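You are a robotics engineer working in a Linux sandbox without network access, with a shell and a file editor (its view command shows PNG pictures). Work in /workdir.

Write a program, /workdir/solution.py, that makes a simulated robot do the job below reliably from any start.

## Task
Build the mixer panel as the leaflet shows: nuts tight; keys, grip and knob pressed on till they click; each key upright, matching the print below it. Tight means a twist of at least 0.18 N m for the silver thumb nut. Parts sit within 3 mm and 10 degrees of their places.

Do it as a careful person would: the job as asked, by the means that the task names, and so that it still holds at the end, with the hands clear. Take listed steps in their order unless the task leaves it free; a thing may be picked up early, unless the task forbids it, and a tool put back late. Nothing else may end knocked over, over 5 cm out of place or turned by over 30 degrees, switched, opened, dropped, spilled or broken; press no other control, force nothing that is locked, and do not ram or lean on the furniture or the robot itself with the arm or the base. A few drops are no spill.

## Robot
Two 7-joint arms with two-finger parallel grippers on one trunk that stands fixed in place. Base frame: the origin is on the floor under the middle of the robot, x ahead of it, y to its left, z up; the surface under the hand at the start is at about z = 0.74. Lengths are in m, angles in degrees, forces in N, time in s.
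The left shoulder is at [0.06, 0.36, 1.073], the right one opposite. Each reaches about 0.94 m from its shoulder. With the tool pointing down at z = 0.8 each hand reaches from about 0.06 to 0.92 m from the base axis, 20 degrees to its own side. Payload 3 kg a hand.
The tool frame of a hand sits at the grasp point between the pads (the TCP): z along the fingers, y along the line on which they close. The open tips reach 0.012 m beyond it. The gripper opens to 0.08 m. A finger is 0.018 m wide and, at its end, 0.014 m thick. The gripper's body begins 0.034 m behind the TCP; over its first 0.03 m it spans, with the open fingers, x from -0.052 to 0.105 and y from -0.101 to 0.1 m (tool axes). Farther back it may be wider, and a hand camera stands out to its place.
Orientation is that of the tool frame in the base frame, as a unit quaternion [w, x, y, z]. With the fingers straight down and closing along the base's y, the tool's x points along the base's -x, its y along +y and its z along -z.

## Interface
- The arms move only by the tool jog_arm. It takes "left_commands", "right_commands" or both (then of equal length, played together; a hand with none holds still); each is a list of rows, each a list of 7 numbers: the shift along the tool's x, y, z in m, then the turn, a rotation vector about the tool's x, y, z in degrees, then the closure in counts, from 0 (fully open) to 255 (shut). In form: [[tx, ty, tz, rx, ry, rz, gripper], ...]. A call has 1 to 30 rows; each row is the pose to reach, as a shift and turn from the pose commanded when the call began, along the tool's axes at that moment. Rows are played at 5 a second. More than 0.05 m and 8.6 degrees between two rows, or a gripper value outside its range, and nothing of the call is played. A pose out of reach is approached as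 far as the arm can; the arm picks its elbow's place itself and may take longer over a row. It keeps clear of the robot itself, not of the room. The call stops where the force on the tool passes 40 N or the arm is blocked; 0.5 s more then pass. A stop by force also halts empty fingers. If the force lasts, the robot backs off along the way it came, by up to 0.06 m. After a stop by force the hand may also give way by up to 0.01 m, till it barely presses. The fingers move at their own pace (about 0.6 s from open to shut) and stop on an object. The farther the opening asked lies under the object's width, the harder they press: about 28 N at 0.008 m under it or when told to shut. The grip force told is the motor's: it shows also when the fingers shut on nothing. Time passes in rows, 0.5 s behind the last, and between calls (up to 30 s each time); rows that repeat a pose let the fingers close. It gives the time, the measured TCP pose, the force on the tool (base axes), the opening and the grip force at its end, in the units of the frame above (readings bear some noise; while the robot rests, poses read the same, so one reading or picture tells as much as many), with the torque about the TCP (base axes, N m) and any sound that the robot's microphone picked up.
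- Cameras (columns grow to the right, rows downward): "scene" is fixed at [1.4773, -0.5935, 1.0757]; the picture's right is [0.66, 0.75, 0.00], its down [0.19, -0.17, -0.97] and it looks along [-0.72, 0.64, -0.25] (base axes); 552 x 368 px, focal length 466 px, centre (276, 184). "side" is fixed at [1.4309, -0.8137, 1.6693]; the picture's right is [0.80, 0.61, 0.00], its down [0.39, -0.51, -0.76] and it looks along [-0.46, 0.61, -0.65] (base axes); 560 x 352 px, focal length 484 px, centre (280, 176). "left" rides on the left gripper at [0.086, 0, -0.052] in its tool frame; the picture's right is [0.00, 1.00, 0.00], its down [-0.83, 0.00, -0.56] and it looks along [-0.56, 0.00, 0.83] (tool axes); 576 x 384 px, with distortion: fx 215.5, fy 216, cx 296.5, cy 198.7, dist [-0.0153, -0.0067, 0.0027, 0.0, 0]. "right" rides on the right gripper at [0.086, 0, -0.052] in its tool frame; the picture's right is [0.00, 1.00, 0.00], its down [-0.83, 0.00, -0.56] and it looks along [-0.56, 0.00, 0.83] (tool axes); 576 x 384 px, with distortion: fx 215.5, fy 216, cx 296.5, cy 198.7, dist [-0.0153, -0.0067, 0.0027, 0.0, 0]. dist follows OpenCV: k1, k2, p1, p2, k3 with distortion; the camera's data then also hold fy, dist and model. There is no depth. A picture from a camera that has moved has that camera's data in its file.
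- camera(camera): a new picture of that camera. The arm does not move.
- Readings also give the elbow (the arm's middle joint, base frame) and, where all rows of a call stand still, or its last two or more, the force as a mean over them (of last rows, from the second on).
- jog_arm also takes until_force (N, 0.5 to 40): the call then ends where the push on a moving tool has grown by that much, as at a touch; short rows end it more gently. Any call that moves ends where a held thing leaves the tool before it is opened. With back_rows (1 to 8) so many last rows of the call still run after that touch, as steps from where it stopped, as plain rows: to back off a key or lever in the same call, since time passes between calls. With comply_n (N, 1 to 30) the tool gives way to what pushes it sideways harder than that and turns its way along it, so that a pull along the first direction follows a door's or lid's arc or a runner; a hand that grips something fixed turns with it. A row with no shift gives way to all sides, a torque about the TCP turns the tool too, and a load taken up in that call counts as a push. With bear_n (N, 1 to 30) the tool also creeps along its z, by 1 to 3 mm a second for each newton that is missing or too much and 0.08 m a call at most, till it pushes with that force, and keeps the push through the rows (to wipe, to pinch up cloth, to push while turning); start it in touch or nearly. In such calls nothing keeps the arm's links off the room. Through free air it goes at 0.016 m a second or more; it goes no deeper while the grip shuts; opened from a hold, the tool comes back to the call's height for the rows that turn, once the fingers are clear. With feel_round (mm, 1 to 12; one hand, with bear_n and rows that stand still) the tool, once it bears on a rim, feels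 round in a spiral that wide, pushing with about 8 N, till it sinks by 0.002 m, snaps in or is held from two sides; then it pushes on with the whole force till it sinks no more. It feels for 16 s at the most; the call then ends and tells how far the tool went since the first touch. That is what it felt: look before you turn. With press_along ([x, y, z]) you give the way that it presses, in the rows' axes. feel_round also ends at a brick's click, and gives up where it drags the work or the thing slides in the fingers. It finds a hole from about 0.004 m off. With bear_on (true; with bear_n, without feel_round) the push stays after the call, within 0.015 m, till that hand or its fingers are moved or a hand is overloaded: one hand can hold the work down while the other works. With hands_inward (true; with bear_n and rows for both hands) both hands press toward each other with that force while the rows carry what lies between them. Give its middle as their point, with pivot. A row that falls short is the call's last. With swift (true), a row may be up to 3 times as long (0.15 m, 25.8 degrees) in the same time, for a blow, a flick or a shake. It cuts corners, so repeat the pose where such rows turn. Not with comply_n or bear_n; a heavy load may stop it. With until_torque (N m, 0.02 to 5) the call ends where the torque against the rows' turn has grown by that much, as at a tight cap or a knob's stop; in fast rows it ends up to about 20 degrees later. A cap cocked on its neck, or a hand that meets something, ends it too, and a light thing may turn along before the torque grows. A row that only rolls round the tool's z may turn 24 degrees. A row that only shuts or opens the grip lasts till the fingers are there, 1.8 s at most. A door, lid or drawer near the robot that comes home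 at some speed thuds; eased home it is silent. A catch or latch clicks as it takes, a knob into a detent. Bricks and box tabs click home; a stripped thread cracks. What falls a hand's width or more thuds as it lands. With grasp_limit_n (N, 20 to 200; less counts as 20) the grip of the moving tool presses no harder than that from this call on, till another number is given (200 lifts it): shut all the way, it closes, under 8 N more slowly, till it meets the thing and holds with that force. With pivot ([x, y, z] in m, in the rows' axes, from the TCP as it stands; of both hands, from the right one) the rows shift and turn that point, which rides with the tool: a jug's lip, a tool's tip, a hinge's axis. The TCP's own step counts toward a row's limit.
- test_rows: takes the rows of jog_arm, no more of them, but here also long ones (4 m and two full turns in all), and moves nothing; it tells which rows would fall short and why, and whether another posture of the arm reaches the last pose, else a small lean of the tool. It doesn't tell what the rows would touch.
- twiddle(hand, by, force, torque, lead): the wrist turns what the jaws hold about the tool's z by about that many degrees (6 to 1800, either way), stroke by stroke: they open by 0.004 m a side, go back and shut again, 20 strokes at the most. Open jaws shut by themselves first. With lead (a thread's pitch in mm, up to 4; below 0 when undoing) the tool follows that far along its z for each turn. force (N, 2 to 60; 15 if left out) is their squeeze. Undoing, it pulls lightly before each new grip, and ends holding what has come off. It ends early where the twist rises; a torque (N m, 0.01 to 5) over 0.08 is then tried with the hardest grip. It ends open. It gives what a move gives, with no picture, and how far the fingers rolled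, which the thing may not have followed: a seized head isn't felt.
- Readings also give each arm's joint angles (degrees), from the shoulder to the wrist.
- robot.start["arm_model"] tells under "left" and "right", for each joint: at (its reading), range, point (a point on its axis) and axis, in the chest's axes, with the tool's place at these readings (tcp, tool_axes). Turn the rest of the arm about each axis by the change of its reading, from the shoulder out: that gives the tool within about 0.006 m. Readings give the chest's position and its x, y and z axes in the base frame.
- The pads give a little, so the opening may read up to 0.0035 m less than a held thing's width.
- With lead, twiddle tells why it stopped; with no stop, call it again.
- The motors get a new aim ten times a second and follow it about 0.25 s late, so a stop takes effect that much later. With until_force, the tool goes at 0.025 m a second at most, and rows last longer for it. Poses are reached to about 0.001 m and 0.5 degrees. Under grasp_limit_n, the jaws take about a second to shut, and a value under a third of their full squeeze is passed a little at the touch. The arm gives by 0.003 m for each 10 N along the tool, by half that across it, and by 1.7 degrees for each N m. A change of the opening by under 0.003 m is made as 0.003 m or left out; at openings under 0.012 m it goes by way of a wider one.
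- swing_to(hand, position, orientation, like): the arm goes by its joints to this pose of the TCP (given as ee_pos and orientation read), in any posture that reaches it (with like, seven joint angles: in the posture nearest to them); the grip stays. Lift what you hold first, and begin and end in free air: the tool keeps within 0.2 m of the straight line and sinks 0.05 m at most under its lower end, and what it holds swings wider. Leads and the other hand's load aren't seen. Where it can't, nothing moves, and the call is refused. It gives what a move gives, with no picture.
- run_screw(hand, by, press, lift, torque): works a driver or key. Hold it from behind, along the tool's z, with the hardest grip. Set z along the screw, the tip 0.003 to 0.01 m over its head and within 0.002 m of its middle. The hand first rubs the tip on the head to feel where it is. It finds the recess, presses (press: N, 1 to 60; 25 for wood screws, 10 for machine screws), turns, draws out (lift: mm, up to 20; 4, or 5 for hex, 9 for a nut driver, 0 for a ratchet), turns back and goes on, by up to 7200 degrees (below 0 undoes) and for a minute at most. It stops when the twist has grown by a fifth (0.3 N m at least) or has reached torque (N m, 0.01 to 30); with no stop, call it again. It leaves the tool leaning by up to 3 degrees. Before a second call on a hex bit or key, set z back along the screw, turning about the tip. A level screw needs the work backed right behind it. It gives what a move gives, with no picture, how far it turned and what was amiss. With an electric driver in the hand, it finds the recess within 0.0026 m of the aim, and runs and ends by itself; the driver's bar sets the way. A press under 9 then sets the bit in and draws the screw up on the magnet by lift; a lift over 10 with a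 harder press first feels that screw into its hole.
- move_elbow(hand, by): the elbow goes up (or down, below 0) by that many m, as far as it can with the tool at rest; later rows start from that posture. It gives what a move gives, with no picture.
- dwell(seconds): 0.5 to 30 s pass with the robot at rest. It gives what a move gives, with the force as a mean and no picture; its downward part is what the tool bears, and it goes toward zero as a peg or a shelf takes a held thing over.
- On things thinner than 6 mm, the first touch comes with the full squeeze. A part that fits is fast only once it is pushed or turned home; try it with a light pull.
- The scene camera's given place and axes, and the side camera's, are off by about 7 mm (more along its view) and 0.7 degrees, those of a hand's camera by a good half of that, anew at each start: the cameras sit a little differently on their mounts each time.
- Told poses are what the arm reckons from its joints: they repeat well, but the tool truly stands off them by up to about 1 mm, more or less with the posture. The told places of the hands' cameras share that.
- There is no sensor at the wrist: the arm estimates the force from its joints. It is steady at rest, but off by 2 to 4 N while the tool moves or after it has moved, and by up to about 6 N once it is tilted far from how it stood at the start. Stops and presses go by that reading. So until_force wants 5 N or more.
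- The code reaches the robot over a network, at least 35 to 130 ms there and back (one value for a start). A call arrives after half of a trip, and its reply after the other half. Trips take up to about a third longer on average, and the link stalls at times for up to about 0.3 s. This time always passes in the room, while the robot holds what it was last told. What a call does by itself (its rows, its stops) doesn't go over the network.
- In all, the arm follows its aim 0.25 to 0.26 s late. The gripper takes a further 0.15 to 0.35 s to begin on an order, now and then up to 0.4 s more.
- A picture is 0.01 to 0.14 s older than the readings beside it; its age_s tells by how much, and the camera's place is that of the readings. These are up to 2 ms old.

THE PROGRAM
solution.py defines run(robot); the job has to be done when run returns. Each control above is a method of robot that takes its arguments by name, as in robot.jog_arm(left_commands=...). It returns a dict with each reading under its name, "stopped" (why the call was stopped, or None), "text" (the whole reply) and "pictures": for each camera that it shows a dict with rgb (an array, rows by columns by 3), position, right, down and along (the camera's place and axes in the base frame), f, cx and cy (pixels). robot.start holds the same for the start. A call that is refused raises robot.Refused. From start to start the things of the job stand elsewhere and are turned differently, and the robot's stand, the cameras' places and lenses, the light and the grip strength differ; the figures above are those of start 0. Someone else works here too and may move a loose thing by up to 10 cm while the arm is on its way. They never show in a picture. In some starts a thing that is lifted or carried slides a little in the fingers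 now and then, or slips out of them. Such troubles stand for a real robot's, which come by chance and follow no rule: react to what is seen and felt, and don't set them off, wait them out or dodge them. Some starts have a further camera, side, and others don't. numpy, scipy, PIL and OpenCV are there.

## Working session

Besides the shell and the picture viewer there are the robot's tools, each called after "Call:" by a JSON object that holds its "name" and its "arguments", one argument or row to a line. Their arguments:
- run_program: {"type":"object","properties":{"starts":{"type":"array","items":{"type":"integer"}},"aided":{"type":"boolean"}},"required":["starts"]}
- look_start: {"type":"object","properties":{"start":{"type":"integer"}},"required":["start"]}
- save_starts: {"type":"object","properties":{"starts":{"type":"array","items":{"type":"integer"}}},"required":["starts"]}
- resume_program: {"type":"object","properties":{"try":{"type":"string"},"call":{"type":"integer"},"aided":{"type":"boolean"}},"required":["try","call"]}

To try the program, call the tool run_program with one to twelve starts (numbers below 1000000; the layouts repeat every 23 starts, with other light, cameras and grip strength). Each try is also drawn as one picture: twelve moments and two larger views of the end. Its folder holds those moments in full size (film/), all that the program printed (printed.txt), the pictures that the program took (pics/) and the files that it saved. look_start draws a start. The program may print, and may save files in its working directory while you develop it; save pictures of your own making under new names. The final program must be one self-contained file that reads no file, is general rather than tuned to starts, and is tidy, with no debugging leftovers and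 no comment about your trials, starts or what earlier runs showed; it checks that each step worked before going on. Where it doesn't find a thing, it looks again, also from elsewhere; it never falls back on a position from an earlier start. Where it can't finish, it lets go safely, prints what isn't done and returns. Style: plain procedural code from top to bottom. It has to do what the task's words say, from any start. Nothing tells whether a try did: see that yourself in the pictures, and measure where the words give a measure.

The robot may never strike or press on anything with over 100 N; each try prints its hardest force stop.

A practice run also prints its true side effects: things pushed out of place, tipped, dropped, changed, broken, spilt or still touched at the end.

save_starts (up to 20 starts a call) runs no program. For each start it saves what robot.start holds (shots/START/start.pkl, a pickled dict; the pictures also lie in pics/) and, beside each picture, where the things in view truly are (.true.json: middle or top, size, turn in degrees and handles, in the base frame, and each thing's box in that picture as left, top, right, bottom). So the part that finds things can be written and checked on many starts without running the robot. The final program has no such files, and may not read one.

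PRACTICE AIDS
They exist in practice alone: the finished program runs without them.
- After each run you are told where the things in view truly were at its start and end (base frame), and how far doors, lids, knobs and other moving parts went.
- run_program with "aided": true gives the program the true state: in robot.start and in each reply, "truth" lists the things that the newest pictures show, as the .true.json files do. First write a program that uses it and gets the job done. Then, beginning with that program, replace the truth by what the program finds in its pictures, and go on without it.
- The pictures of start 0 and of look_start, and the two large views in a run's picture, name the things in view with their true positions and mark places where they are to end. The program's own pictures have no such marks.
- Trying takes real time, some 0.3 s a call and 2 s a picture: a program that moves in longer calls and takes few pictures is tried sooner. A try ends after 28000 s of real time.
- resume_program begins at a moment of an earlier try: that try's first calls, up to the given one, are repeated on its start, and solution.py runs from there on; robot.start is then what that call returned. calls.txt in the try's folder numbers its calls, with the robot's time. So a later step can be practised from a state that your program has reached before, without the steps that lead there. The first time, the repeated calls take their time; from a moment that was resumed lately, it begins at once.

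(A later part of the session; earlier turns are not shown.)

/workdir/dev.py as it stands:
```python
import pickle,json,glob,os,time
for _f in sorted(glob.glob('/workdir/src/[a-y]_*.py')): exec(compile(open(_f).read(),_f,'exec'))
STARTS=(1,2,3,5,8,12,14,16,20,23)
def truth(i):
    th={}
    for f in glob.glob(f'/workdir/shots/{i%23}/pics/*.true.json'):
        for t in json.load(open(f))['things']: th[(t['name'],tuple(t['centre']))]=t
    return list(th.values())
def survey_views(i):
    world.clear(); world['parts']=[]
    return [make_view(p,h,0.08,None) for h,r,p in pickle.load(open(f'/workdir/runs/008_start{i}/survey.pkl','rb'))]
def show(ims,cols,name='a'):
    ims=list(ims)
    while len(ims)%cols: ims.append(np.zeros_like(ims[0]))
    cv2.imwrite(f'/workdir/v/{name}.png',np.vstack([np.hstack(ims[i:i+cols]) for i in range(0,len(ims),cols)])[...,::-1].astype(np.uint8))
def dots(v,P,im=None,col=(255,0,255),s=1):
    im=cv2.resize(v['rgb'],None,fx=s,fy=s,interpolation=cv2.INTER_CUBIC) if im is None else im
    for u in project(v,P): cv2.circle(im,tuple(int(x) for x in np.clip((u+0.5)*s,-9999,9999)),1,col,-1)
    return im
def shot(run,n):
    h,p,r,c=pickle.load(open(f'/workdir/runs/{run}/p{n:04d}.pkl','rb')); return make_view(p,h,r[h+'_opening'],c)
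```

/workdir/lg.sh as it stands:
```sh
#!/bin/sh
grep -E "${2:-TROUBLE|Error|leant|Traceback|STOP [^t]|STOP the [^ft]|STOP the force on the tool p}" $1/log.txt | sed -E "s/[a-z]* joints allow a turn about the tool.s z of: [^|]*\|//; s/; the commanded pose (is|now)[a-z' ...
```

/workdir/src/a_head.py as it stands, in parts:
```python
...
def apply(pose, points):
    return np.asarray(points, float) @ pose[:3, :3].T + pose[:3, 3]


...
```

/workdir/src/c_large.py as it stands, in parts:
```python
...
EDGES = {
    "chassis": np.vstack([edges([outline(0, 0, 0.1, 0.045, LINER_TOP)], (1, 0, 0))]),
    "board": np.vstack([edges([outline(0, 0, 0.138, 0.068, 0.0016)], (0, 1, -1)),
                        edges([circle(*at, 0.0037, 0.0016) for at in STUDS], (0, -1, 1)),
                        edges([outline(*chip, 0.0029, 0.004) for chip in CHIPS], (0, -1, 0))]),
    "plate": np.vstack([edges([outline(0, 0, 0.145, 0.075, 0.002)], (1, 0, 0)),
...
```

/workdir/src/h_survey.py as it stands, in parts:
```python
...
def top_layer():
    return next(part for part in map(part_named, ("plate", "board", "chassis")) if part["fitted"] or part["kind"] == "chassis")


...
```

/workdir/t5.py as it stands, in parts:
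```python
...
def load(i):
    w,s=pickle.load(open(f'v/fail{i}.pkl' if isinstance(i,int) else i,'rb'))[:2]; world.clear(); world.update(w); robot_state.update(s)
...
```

```bash
cd /workdir; for s in 7 9 19; do echo == $s; ./lg.sh runs/017_start$s | head -5; done; grep -E "in hand|>> lower" runs/017_start7/log.txt runs/017_start9/log.txt | cut -d: -f2 | cut -c1-60 | paste -sd' ' | cut -c1-2500; grep -B12 -m1 "TROUBLE the nut has" runs/017_start19/log.txt | cut -c1-200;  grep -B3 -m1 "TROUBLE the panel" runs/017_start7/log.txt runs/017_start9/log.txt| cut -c1-200; grep -B2 "TROUBLE the chassis" runs/017_start9/log.txt| cut -c1-200
```

```text
== 7
[81 150s] jog_arm left 12 drag_closer/lower {'until_force': 6} [805.4, 417.1, 755.4] F [-0.1, -0.2, 0.1] o 0.08 0.1 STOP r12: touch{'stopped in row 12 (left hand)': "the force on the tool changed by as much as was asked"}
[101 187s] TROUBLE the plate lies otherwise than planned fit_flat/take
[129 236s] jog_arm left 13 fit_flat/lower {'until_force': 8} [621.0, 1.2, 785.3] F [-0.5, -0.6, -1.9] o 0.026 27.1 STOP r13: touch{'stopped in row 13 (left hand)': "the force on the tool changed by as much as was asked"}
[152 281s] jog_arm right 7 put_nut_on/lower {'until_force': 8} [713.1, -127.7, 794.1] F [0.4, -0.5, 1.4] o 0.0232 24.9 STOP r5: touch{'stopped in row 5 (right hand)': "the force on the tool changed by as much as was asked"}
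[178 480s] jog_arm left 7 put_nut_on/lower {'until_force': 8} [598.5, -113.3, 799.1] F [0.2, -0.8, -0.3] o 0.0232 25.1 STOP r4: touch{'stopped in row 4 (left hand)': "the force on the tool changed by as much as was asked"}
== 9
[112 224s] jog_arm right 9 put_down/lower {'until_force': 8} [486.5, -290.9, 757.2] F [-1.2, -1.5, -0.1] o 0.0177 30.3 STOP r9: touch{'stopped in row 9 (right hand)': "the force on the tool changed by as much as was asked"}
[152 310s] TROUBLE the chassis is not where it was place_chassis/bring_chassis/inspect_panel/measure_panel/measure_large
[188 397s] TROUBLE the chassis is not where it was fit_flat/inspect_panel/measure_panel/measure_large
[235 501s] jog_arm left 13 fit_flat/lower {'until_force': 8} [735.4, -1.5, 785.1] F [3.2, 0.7, -0.9] o 0.0258 30.0 STOP r13: touch{'stopped in row 13 (left hand)': "the force on the tool changed by as much as was asked"}
[257 539s] jog_arm left 7 put_nut_on/lower {'until_force': 8} [643.1, 130.5, 794.6] F [0.5, 0.2, 1.5] o 0.0231 27.9 STOP r5: touch{'stopped in row 5 (left hand)': "the force on the tool changed by as much as was asked"}
== 19
[115 217s] jog_arm right 7 put_nut_on/lower {'until_force': 8} [628.2, -241.6, 800.4] F [0.9, 1.2, -0.3] o 0.0231 29.5 STOP r4: touch{'stopped in row 4 (right hand)': "the force on the tool changed by as much as was asked"}
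[116 218s] jog_arm right 8 screw_on/put_nut_on/bear_down {'bear_n': 8, , 'feel_round': 3} [627.1, -240.0, 794.2] F [1.2, 0.6, 0.7] o 0.0231 29.6 STOP r8: it sank and bears again, or is held from two sides{'the right tool went sinc
[143 418s] jog_arm right 7 put_nut_on/lower {'until_force': 8} [596.5, -353.0, 799.5] F [0.3, 1.3, -0.1] o 0.0244 31.7 STOP r3: touch{'stopped in row 3 (right hand)': "the force on the tool changed by as much as was asked"}
[144 419s] jog_arm right 8 screw_on/put_nut_on/bear_down {'bear_n': 8, , 'feel_round': 3} [595.5, -351.5, 793.4] F [1.9, 1.8, 1.5] o 0.0237 31.6 STOP r8: it sank and bears again, or is held from two sides{'the right tool went sinc
[164 611s] jog_arm right 5 g/take/slide  [771.6, -340.4, 789.3] F [0.4, 0.0, 0.0] o 0.014 0.1 STOP r5: the held thing left the tool{'stopped in row 5 (right hand)': 'the held thing left the tool}
[70 132s] >> lower 0.1 2.6s [81 153s] >> lower 1.4 1.8s [95 176s] >> lower 0.2 1.8s [111 203s] >> lower 0.1 2.0s [129 240s] >> lower -1.4 3.2s [152 283s] >> lower 6.2 2.3s [178 482s] >> lower 11.4 1.7s [203 669s] >> lower 11.8 1.5s [231 861s] >> lower 5.5 2.4s [257 1045s] in hand red 3 0.97 [[1.7, -3.3]] [258 1047s] >> lower 3.4 3.5s [275 1077s] in hand red 1 0.93 [[1.8, 5.8]] [276 1080s] >> lower 1.3 4.8s [292 1110s] in hand red 2 0.97 [[0.1, 7.1]] [293 1112s] >> lower 7.3 2.5s [311 1141s] in hand red 4 0.97 [[-0.2, -1.3]] [312 1143s] >> lower 1.0 4.4s [331 1183s] >> lower 0.9 2.7s [359 1240s] >> lower -0.1 3.0s [388 1297s] >> lower 0.2 2.1s [416 1353s] >> lower 0.1 2.1s [445 1412s] >> lower 0.8 2.1s [473 1462s] >> lower -0.1 2.6s [500 1513s] >> lower 0.1 2.8s [61 131s] >> lower 0.1 1.9s [74 156s] >> lower -0.1 1.9s [86 178s] >> lower -0.1 2.1s [98 202s] >> lower 0.0 1.8s [112 227s] >> lower 0.1 2.1s [126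 253s] >> lower 0.3 2.1s [138 279s] >> lower 0.2 2.3s [145 295s] >> lower 0.9 1.1s [168 352s] >> lower 0.4 1.5s [181 381s] >> lower 0.3 1.5s [215 458s] >> lower 0.2 2.8s [235 505s] >> lower -1.4 4.6s [257 540s] >> lower 6.2 2.5s [282 731s] >> lower 5.9 2.2s [308 922s] >> lower 5.9 2.5s [329 1107s] >> lower 0.2 2.5s [348 1147s] >> lower 6.0 5.0s [372 1351s] in hand red 3 0.97 [[-0.2, -1.7]] [373 1354s] >> lower -0.3 3.9s [388 1379s] in hand red 1 0.97 [[-1.9, -0.8]] [389 1381s] >> lower 0.7 4.6s [403 1410s] >> lower 0.0 2.5s [417 1436s] in hand red 2 0.96 [[-1.0, -1.8]] [418 1439s] >> lower 0.7 4.5s [433 1467s] in hand red 4 0.96 [[-0.4, 8.4]] [434 1470s] >> lower 0.0 4.2s [449 1495s] >> lower 0.0 2.5s [463 1520s] in hand green 4 0.96 [[-1.1, -2.8]] [464 1523s] >> lower 0.8 6.1s [479 1554s] >> lower -0.1 2.8s [494 1577s] in hand green 1 0.94 [[-1.7, -2.8]] [495 1580s] >> lower 0.4 5.3s [510 1607s] >> lower 0.1 2.0s [524 1635s] >> lower -0.2 2.6s [552 1691s] >> lower 0.3 2.6s [580 1746s] >> lower 1.0 2.3s [607 1799s] >> lower 0.1 2.3s [634 1854s] >> lower -0.1 2.3s [663 1909s] >> lower 0.7 2.3s [691 1966s] >> lower -0.3 2.2s
[156 600s] >> measure_panel [489.3, -261.1, 740.0] y163.3 t0.0 0.0s
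[157 600s] jog_arm right 11 inspect/look_from/travel  [810.2, -340.8, 812.0] F [-0.1, 2.2, 0.2] o 0.08 0.1  
[158 603s] camera right take/inspect/look_from/look
[158 603s] >> measure_small ('nut', '[771.7, -341.0, 740.0] y-87.8 t0.0') 0.1s
[159 603s] jog_arm right 3 g/take/travel  [771.4, -339.9, 789.0] F [0.9, -0.3, 1.8] o 0.046 0.0  
[160 605s] jog_arm right 8 g/take/slide {'until_force': 14} [771.3, -340.3, 759.3] F [1.0, 1.3, 2.8] o 0.046 0.0  
       right joints allow a turn about the tool's z of: [140.0, -240.0]
[161 607s] jog_arm right 2 take/settle/slide  [772.0, -341.4, 758.4] F [0.8, 1.3, 2.4] o 0.046 0.1  
[162 608s] jog_arm right 2 take/settle/slide  [772.4, -341.4, 759.4] F [0.8, 1.5, 1.4] o 0.046 0.0  
[163 609s] jog_arm right 3 g/take/set_jaws  [772.2, -340.4, 759.3] F [0.7, 0.5, 1.2] o 0.0231 28.9  
[164 611s] jog_arm right 5 g/take/slide  [771.6, -340.4, 789.3] F [0.4, 0.0, 0.0] o 0.014 0.1 STOP stopped in row 5 (right hand): the held thing left the tool; the commanded pose is now the measured o
       right joints allow a turn about the tool's z of: [140.0, -240.0] | stopped in row 5 (right hand): the held thing left the tool; the commanded pose is now the measured one
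[164 612s] TROUBLE the nut has left the fingers attempt/screw_on/put_nut_on/bring_over/bring_over/g/take/check_held
runs/017_start7/log.txt-[326 1172s] >> take ('green 3', 'left', 0, np.float64(2.0), [-0.7, 0.1, -0.1, 1.4, -2.5, -6.1]) 13.4s
runs/017_start7/log.txt-[327 1172s] jog_arm left 14 bring_over/bring_over/travel  [702.7, -20.7, 800.3] F [-0.1, -0.4, 0.0] o 0.0176 26.9  
runs/017_start7/log.txt-[328 1175s] camera left press_on/bring_over/bring_over/look
runs/017_start7/log.txt:[328 1175s] TROUBLE the panel is not where it was attempt/press_on/bring_over/bring_over/g/measure_panel
--
runs/017_start9/log.txt-[519 1622s] >> take ('green 3', 'right', 0, np.float64(1.8), [0.1, 0.3, -0.0, -1.4, -1.4, -1.1]) 9.0s
runs/017_start9/log.txt-[520 1622s] jog_arm right 15 bring_over/bring_over/travel  [652.0, 25.2, 802.9] F [1.6, -1.1, -1.7] o 0.0177 29.7  
runs/017_start9/log.txt-[521 1626s] camera right press_on/bring_over/bring_over/look
runs/017_start9/log.txt:[521 1626s] TROUBLE the panel is not where it was attempt/press_on/bring_over/bring_over/g/measure_panel
[151 307s] jog_arm left 6 inspect_panel/look_from/travel  [748.1, -78.7, 911.0] F [-0.3, -1.7, -1.0] o 0.0796 0.1  
[152 310s] camera left bring_chassis/inspect_panel/look_from/look
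[152 310s] TROUBLE the chassis is not where it was attempt/place_chassis/bring_chassis/inspect_panel/g/measure_panel/g/measure_large
--
       
[188 397s] camera right fit_flat/inspect_panel/look_from/look
[188 397s] TROUBLE the chassis is not where it was attempt/fit_flat/inspect_panel/g/measure_panel/g/measure_large
```

```bash
cd /workdir && grep -E "camera" runs/017_start19/log.txt | awk '$1>"[164"' | sed -n 1,400p | grep -E "confirm|inspect" | grep -E "^\[(1[6-9]|2[0-3])[0-9] " | head -5; cat > t9.py <<'E'
from t5 import *
def pic(run,n,cp,name=None):
    load(f'runs/{run}/cp_{cp}.pkl'); v=shot(run,n); return v
if __name__=='__main__':
  ims=[]
  for run,n,cp in (('017_start7',328,12),('017_start9',521,14),('017_start9',152,1),('017_start9',188,2),('017_start7',292,10),('017_start9',433,11)):
    v=pic(run,n,cp); L=top_layer(); ims.append(dots(v,apply(L['pose'],EDGES[L['kind']][:,:3])))
  show(ims,3)
E
python3 t9.py
```

```text
[177 637s] camera right confirm/inspect/look_from/look
[179 641s] camera right bring_over/inspect_panel/look_from/look
[181 646s] camera right take/inspect/look_from/look
[201 842s] camera right confirm/inspect/look_from/look
[223 883s] camera right confirm/inspect/look_from/lookTraceback (most recent call last):
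  File "/workdir/t9.py", line 7, in <module>
    v=pic(run,n,cp); L=top_layer(); ims.append(dots(v,apply(L['pose'],EDGES[L['kind']][:,:3])))
  File "/workdir/t9.py", line 3, in pic
    load(f'runs/{run}/cp_{cp}.pkl'); v=shot(run,n); return v
                                       ~~~~^^^^^^^
  File "/workdir/dev.py", line 21, in shot
    h,p,r,c=pickle.load(open(f'/workdir/runs/{run}/p{n:04d}.pkl','rb')); return make_view(p,h,r[h+'_opening'],c)
                        ~~~~^^^^^^^^^^^^^^^^^^^^^^^^^^^^^^^^^^^^^^^^^^
FileNotFoundError: [Errno 2] No such file or directory: '/workdir/runs/017_start7/p0292.pkl'
```

View /workdir/v/a.png

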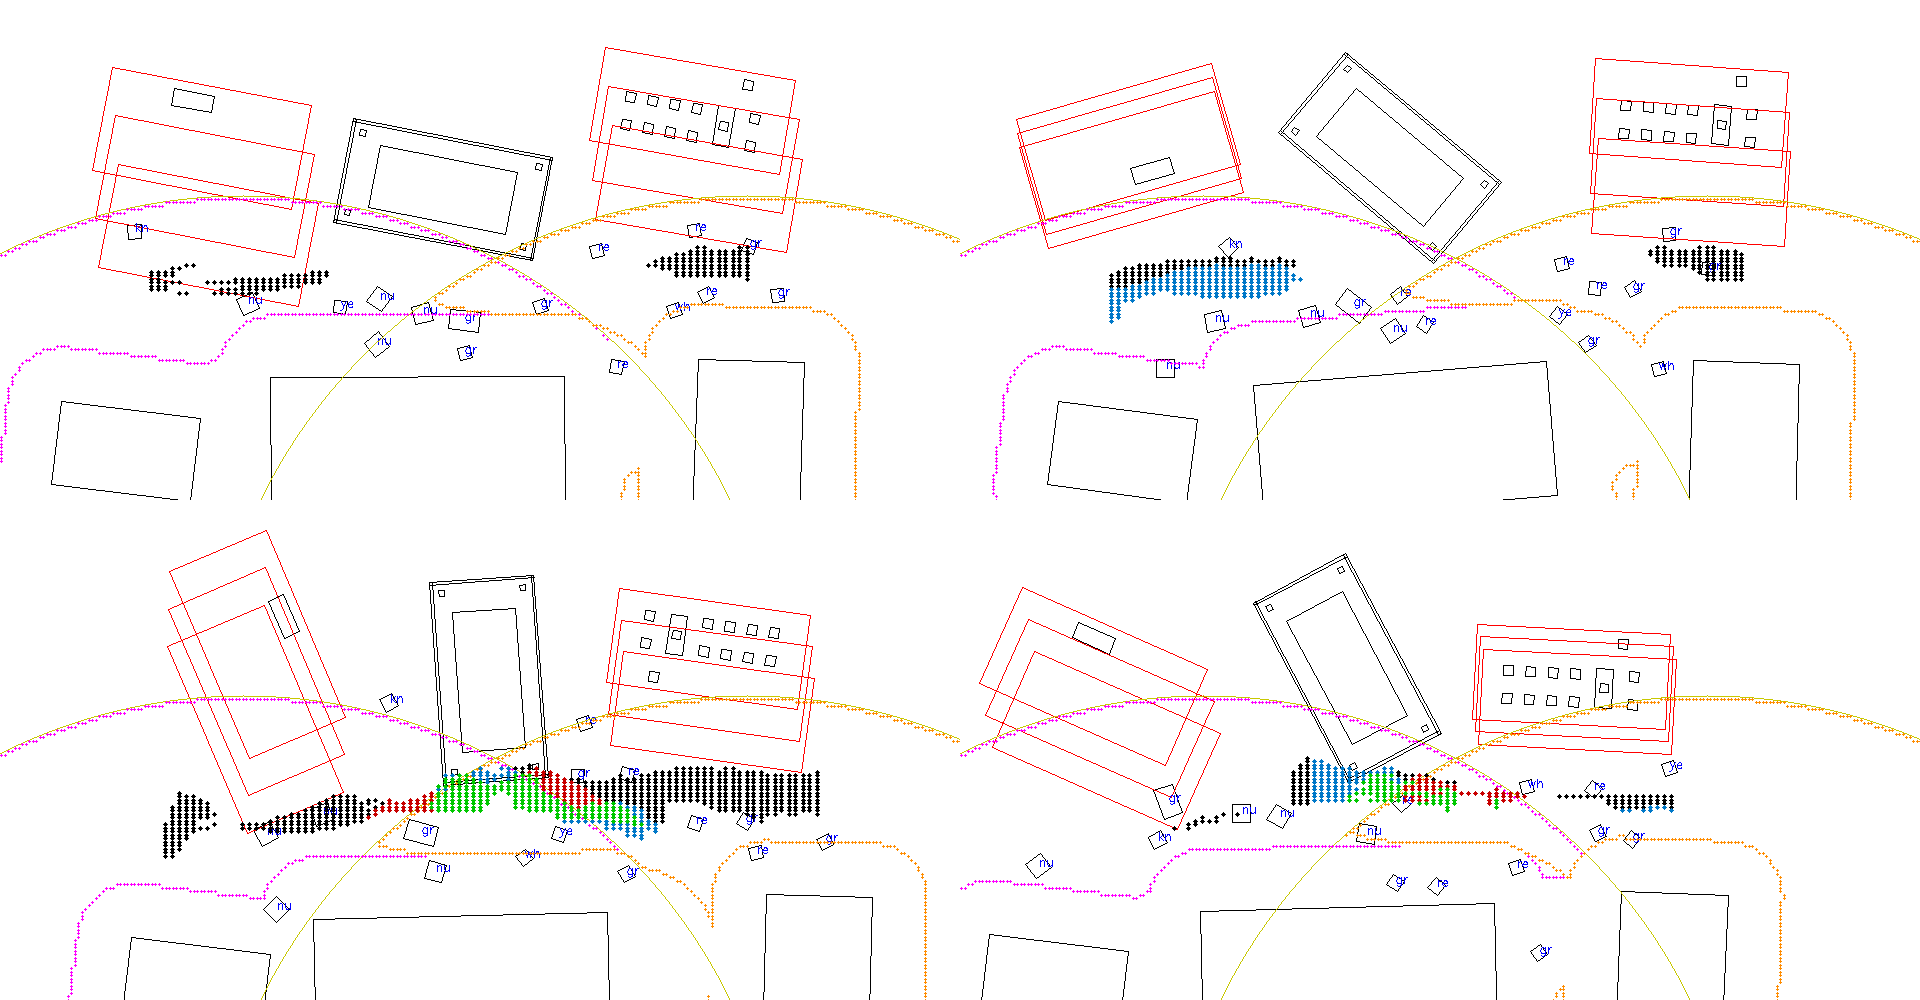

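```bash
cd /workdir; wc -l src/*.py; cat t9.py; ls runs | tail -8
```

```text
   103 src/a_head.py
   111 src/b_camera.py
   258 src/c_large.py
   151 src/d_small.py
   116 src/e_room.py
   154 src/f_arm.py
   156 src/g_robot.py
   182 src/h_survey.py
   114 src/i_inspect.py
   167 src/j_carry.py
   461 src/k_shift.py
    53 src/l_fit.py
   164 src/m_small.py
    71 src/n_run.py
    22 src/survey_test.py
    73 src/z_dev.py
  2356 total
from t5 import *
def pic(run,n,cp,name=None):
    load(f'runs/{run}/cp_{cp}.pkl'); v=shot(run,n); return v
if __name__=='__main__':
  ims=[]
  for run,n,cp in (('017_start7',328,12),('017_start9',521,14),('017_start9',152,1),('017_start9',188,2),('017_start7',292,10),('017_start9',433,11)):
    v=pic(run,n,cp); L=top_layer(); ims.append(dots(v,apply(L['pose'],EDGES[L['kind']][:,:3])))
  show(ims,3)
013_start8
014_start2
015_start14
016_start14
017_start19
017_start6
017_start7
017_start9
```

```bash
cd /workdir; cat src/a_head.py src/b_camera.py src/i_inspect.py
```

```text
"""Builds the mixer panel: board, face plate, thumb nuts, keys, knob and fader grip.

Lengths are in m and angles in degrees. A pose is a 4 x 4 matrix in the base frame. The frame of a part
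has its origin under the part's middle, x along its length and y toward its back.
"""
import itertools

import cv2
import numpy as np
from scipy import ndimage
from scipy.optimize import least_squares
from scipy.spatial import KDTree
from scipy.spatial.transform import Rotation

TABLE = 0.74
HANDS = ("left", "right")

robot_state = {}    # the link, the latest readings, and per hand: its aim, its jaws and its camera's correction
world = {}          # what has been seen: the table, the fixtures, the large parts and the small parts


class Trouble(Exception):
    """A step did not go as it should."""


class NoWay(Trouble):
    """No way was found that keeps well clear of the fixtures."""


class Moved(Trouble):
    """Something is not where it was."""


# ---------------------------------------------------------------- poses

def pose_of(position, rotation=np.eye(3)):
    pose = np.eye(4)
    pose[:3, :3], pose[:3, 3] = rotation, position
    return pose


def turn(axis, degrees):
    c, s = np.cos(np.radians(degrees)), np.sin(np.radians(degrees))
    return np.array({"x": [[1, 0, 0], [0, c, -s], [0, s, c]], "y": [[c, 0, s], [0, 1, 0], [-s, 0, c]],
                     "z": [[c, -s, 0], [s, c, 0], [0, 0, 1]]}[axis], float)


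def flat_pose(x, y, yaw, z=TABLE):
    return pose_of([x, y, z], turn("z", yaw))


def tool_pose(position, yaw, pitch=0.0):
    """Fingers down, the camera looking ahead along yaw. A positive pitch lifts the camera's side."""
    return pose_of(position, turn("z", yaw) @ np.diag([-1.0, 1.0, -1.0]) @ turn("y", pitch))


def apply(pose, points):
    return np.asarray(points, float) @ pose[:3, :3].T + pose[:3, 3]


def inverse(pose):
    return pose_of(-pose[:3, :3].T @ pose[:3, 3], pose[:3, :3].T)


def shifted(pose, shift):
    return pose_of(pose[:3, 3] + shift, pose[:3, :3])


def raised(pose, height):
    return shifted(pose, [0, 0, height])


def nudged(pose, step):
    """The pose after a shift and a turn (a rotation vector, in radians) in its own axes."""
    return pose @ pose_of(step[:3], cv2.Rodrigues(np.array(step[3:6], float))[0])


def wrap(degrees, period=360.0):
    return (degrees + period / 2) % period - period / 2


def yaw_of(pose):
    return float(np.degrees(np.arctan2(-pose[0, 1], pose[1, 1])))


def tilt_of(pose):
    return float(np.degrees(np.arccos(min(1.0, abs(pose[2, 2])))))


def gap(first, second):
    """Distance and angle between two poses."""
    cosine = (np.trace(first[:3, :3].T @ second[:3, :3]) - 1) / 2
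    return float(np.linalg.norm(first[:3, 3] - second[:3, 3])), float(np.degrees(np.arccos(np.clip(cosine, -1, 1))))


def unit(vector):
    return vector / (np.linalg.norm(vector, axis=-1, keepdims=True) + 1e-12)


def heading(degrees):
    return np.array([np.cos(np.radians(degrees)), np.sin(np.radians(degrees)), 0.0])


# ---------------------------------------------------------------- pictures

CAMERA_PLACE = np.array([0.086, 0.0, -0.052])
CAMERA_AXES = turn("y", -34.0) @ np.array([[0.0, -1.0, 0.0], [1.0, 0.0, 0.0], [0.0, 0.0, 1.0]])
NOMINAL_MOUNT = pose_of(CAMERA_PLACE, CAMERA_AXES)


def project(view, points, camera=None):
    """Pixels of base-frame points."""
    camera = view["camera"] if camera is None else camera
    local = (np.asarray(points, float) - camera[:3, 3]) @ camera[:3, :3]
    depth = np.maximum(local[..., 2], 1e-3)
    x, y = local[..., 0] / depth, local[..., 1] / depth
    k1, k2, p1, p2, k3 = view["dist"]
    r2 = np.minimum(x * x + y * y, 4.5)
    radial = 1 + r2 * (k1 + r2 * (k2 + r2 * k3))
    u = x * radial + 2 * p1 * x * y + p2 * (r2 + 2 * x * x)
    v = y * radial + 2 * p2 * x * y + p1 * (r2 + 2 * y * y)
    return np.stack([u, v], -1) * view["focal"] + view["centre"]


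def on_plane(view, pixels, z):
    """Where the rays of these pixels meet the level z."""
    matrix = np.array([[view["focal"][0], 0, view["centre"][0]], [0, view["focal"][1], view["centre"][1]], [0, 0, 1]])
    flat = cv2.undistortPoints(np.asarray(pixels, float).reshape(-1, 1, 2), matrix, view["dist"])[:, 0]
    rays = np.c_[flat, np.ones(len(flat))] @ view["camera"][:3, :3].T
    origin = view["camera"][:3, 3]
    return origin + rays * ((z - origin[2]) / np.minimum(rays[:, 2], -1e-3))[:, None]


def lookup(image, pixels, outside=0.0):
    """Values of an image at pixels of any shape."""
    flat = np.clip(np.asarray(pixels, np.float32).reshape(-1, 2), -1e4, 1e4)
    padded = np.zeros((-(-len(flat) // 512) * 512, 2), np.float32)
    padded[:len(flat)] = flat
    values = cv2.remap(image, padded.reshape(-1, 512, 2), None, cv2.INTER_LINEAR, borderValue=(outside,) * 4)
    return values.reshape(len(padded), -1)[:len(flat)].reshape(np.shape(pixels)[:-1] + image.shape[2:])


def silhouette(view, points, grow=0):
    """Mask of the convex body with these corners; its edges are followed, as the lens bends them."""
    points = np.asarray(points, float)
    if len(points) <= 16:
        steps = np.linspace(0, 1, 9)[:, None, None, None]
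        points = (points[:, None] * steps + points[None] * (1 - steps)).reshape(-1, 3)
    points = points[(points - view["camera"][:3, 3]) @ view["camera"][:3, 2] > 0.004]
    mask = np.zeros(view["rgb"].shape[:2], np.uint8)
    if len(points) >= 3:
        hull = cv2.convexHull(np.clip(project(view, points), -4000, 4000).round().astype(np.int32))
        cv2.fillConvexPoly(mask, hull, 1)
        if grow:
            cv2.polylines(mask, [hull], True, 1, 2 * grow)
    return mask > 0


def corners(low, high):
    return np.array(list(itertools.product(*zip(low, high))), float)


def hand_mask(view, opening):
    """The pixels that the hand itself covers."""
    mask = silhouette(view, apply(view["tool"], corners((-0.03, -0.1, -0.08), (0.024, 0.1, -0.045))))
    for side in (-1, 1):
        def block(x, y0, y1, z0, z1):
            return corners((-x, side * (opening / 2 + y0), z0), (x, side * (opening / 2 + y1), z1))
        for piece in (block(0.0095, -0.002, 0.016, -0.011, 0.013),
                      np.vstack([block(0.0095, 0.005, 0.016, -0.011, -0.010), block(0.011, 0.012, 0.028, -0.035, -0.034)]),
                      block(0.011, 0.002, 0.028, -0.05, -0.032)):
            mask |= silhouette(view, apply(view["tool"], piece), 2 if view["calibrated"] else 12)
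    return mask


def told_camera(picture):
    axes = np.array([picture["right"], picture["down"], picture["along"]], float).T
    return pose_of(picture["position"], Rotation.from_matrix(axes).as_matrix())


def make_view(picture, hand, opening, correction, told_mount=NOMINAL_MOUNT):
    """A picture with its camera. The correction is that camera's true place in its told one, or None."""
    told = told_camera(picture)
    view = {"hand": hand, "picture": picture, "rgb": picture["rgb"], "told": told, "tool": told @ inverse(told_mount),
            "camera": told if correction is None else nudged(told, correction), "calibrated": correction is not None,
            "focal": np.array([picture["f"], picture.get("fy", picture["f"])], float),
            "centre": np.array([picture["cx"], picture["cy"]], float),
            "dist": np.array(picture.get("dist", np.zeros(5)), float),
            "smooth": cv2.GaussianBlur(picture["rgb"].astype(np.float32), (0, 0), 0.7)}
    view["free"] = (~hand_mask(view, opening)).astype(np.float32)
    view["tint"] = tint_against_table(view)
    return view


def tint_against_table(view):
    """Per pixel, in logarithms and against the table nearby: red over blue, green over blue, and brightness."""
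    logs = np.log(view["smooth"] + 8)
    tint = np.stack([logs[..., 0] - logs[..., 2], logs[..., 1] - logs[..., 2], logs.mean(-1)], -1)
    small, free = tint[::4, ::4], view["free"][::4, ::4] > 0
    bluish = free & (small[..., 0] < -0.1) & (small[..., 0] > -0.75) & (small[..., 1] < 0.02) \
        & (small[..., 1] > 0.6 * small[..., 0] - 0.03)
    known = world.setdefault("table tint", {})
    if view["hand"] not in known:
        known[view["hand"]] = np.median(small[bluish if bluish.any() else free], 0)
    usual = known[view["hand"]].copy()
    top = free & (np.abs(small[..., 0] - usual[0]) < 0.16) & (np.abs(small[..., 1] - usual[1]) < 0.08)
    if top.sum() > 200:
        usual = np.median(small[top], 0)
    top &= np.abs(small[..., 2] - usual[2]) < 0.6
    weight = cv2.GaussianBlur(top.astype(np.float32), (0, 0), 5)[..., None]
    local = (cv2.GaussianBlur(small * top[..., None], (0, 0), 5) + 0.02 * usual) / (weight + 0.02)
    return tint - cv2.resize(local.astype(np.float32), tint.shape[1::-1], interpolation=cv2.INTER_LINEAR)




# ---------------------------------------------------------------- looking at one part

def measure_small(view, part):
    """Enter a loose small part's exact pose and its name."""
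    kinds = ("nut", "white") if part["kind"] == "nut" and not part["exact"] else (part["kind"],)
    allowed = (view["free"] > 0) & ~hidden_by(view, covered_boxes(), 0)
    places = [place for place, _, _ in patches(view, part["kind"], allowed)
              if np.linalg.norm((place - place_of(part))[:2]) < 0.025]
    best = None
    for place, kind in itertools.product(places or [place_of(part)], kinds):
        pose, overlap = fit_on_table(view, kind, place)
        name, pose, match = read_top(view, kind, pose) if kind in LEGENDS else (kind, pose, 1.0)
        if overlap > 0.78 and match > 0.6 and (best is None or overlap + match > best[0]):
            best = (overlap + match, {"kind": kind, "name": name, "pose": pose, "exact": True})
    if best is None:
        raise Moved(f"a {part['name'] or part['kind']} part is not where it was")
    part.update(best[1])


def measure_large(view, part):
    """Enter the exact pose of a large part that lies on the table."""
    fits = [fit_edges([view], EDGES[part["kind"]], guess, (12, 8, 5, 3, 2, 1.5))
            for guess in (spot_near([view], part), part["pose"])]
    pose, share, _ = fits[int(fits[1][1] > fits[0][1] + 0.1)]
    if share < 0.55:
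        raise Moved(f"the {part['name']} is not where it was")
    part.update(pose=pose, exact=True)


def measure_panel(view):
    """Enter where the panel stands, by the edges of its top layer."""
    layer = top_layer()
    if layer["kind"] == "chassis":
        return measure_large(view, layer)
    standing = np.array([row for part in world["parts"] if part["fitted"] for row in part_rows(part)])
    hidden = hidden_by(view, standing, 2, layer["pose"][2, 3] + 0.004)
    if robot_state[view["hand"]]["load"] is not None:
        hidden |= silhouette(view, apply(view["tool"], robot_state[view["hand"]]["load"]), 6)
    open_view = {**view, "free": view["free"] * ~hidden}
    for guess in (lambda: layer["pose"], lambda: spot_near([view], layer)):
        pose, share, _ = fit_edges([open_view], EDGES[layer["kind"]], guess(), (10, 6, 3, 2, 1.5), (0, 1, 2, 5), 0.002)
        if share > 0.5 and abs(pose[2, 3] - layer["pose"][2, 3]) < 0.003:
            return move_panel(pose)
    raise Moved("the panel is not where it was")


def best_vantage(part, hands=HANDS, near=None):
    """A hand and a tool pose for a close look at a part, best near a given pose of the tool."""
    small = part["kind"] in COUNTS
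    points = apply(part["pose"], np.vstack(PIECES[part["kind"]]) if small else EDGES[part["kind"]][::4, :3])
    for distances in ((0.125,), (0.17, 0.22)) if small else ((0.15, 0.21), (0.28,)):
        choices = [(slant / 15 + strain + 8 * (1 - in_picture(hand, tool, points))
                    + (effort(hand, tool) if near is None else 2 * effort(hand, tool, near)), hand, tool)
                   for hand in hands for tool, slant, strain in vantage_points(hand, place_of(part), distances)]
        if choices:
            return min(choices, key=lambda choice: choice[0])[1:]
    raise NoWay(f"no hand gets a look at the {part['name'] or part['kind']}")


def inspect(part, hands=HANDS, near=None):
    (measure_small if part["kind"] in COUNTS else measure_large)(look_from(*best_vantage(part, hands, near)), part)


def inspect_panel(hands=HANDS, near=None):
    measure_panel(look_from(*best_vantage(top_layer(), hands, near)))


def confirm(part):
    """Look at a small part from close by, unless that is done. One that isn't there is struck off the list."""
    try:
        if not part["exact"]:
            inspect(part)
    except Moved:
        strike_off([part])
    return part["exact"]


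def find_front(chassis):
    """Turn the chassis' frame so that the orange stripe is on its front wall."""
    along = np.linspace(-0.12, 0.12, 25)
    walls = [apply(chassis["pose"], np.c_[along, np.full(25, 0.075 * side), np.full(25, 0.006)]) for side in (-1, 1)]
    choices = []
    for hand, (number, wall) in itertools.product(HANDS, enumerate(walls)):
        outward = chassis["pose"][:3, 1] * (2 * number - 1)
        for target in (wall[5], wall[19]):
            for tool, _, strain in vantage_points(hand, target, (0.17, 0.26)):
                facing = unit((tool @ NOMINAL_MOUNT)[:3, 3] - target) @ outward
                if facing > 0.3:
                    choices.append((strain + effort(hand, tool) - 5 * min(facing, 0.6) - 4 * in_picture(hand, tool, wall),
                                    hand, number, tool))
    bare = [0, 0]
    while choices:
        _, hand, number, tool = min(choices, key=lambda choice: choice[0])
        view = look_from(hand, tool)
        strip = np.stack([walls[number] + [0, 0, z] for z in np.arange(-0.008, 0.018, 0.001)])
        tint = lookup(view["tint"], project(view, strip))
        in_sight = lookup(view["free"], project(view, strip)).min(0) > 0.99
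        orange = ((tint[..., 0] > 0.9) & (tint[..., 1] < 0.7 * tint[..., 0])).any(0)[in_sight]
        dark = (np.median(tint[10:20, :, 2], 0) < -0.2)[in_sight]
        bare[number] += in_sight.sum() > 10 and dark.mean() > 0.7 and orange.mean() < 0.2
        if in_sight.sum() > 6 and orange.mean() > 0.6:
            front = number
        elif bare[number] >= 2 or bare[number] and all(choice[2] == number for choice in choices):
            front = 1 - number
        else:
            others = [choice for choice in choices if choice[2] != number]
            choices = others + [(cost + 3, *rest) for cost, *rest in choices if rest[1] == number and gap(rest[2], tool)[1] > 30]
            continue
        chassis["pose"] = chassis["pose"] @ flat_pose(0, 0, 180 * front, 0)
        world["front known"] = True
        return
    raise Trouble("the chassis' front can't be told")
```

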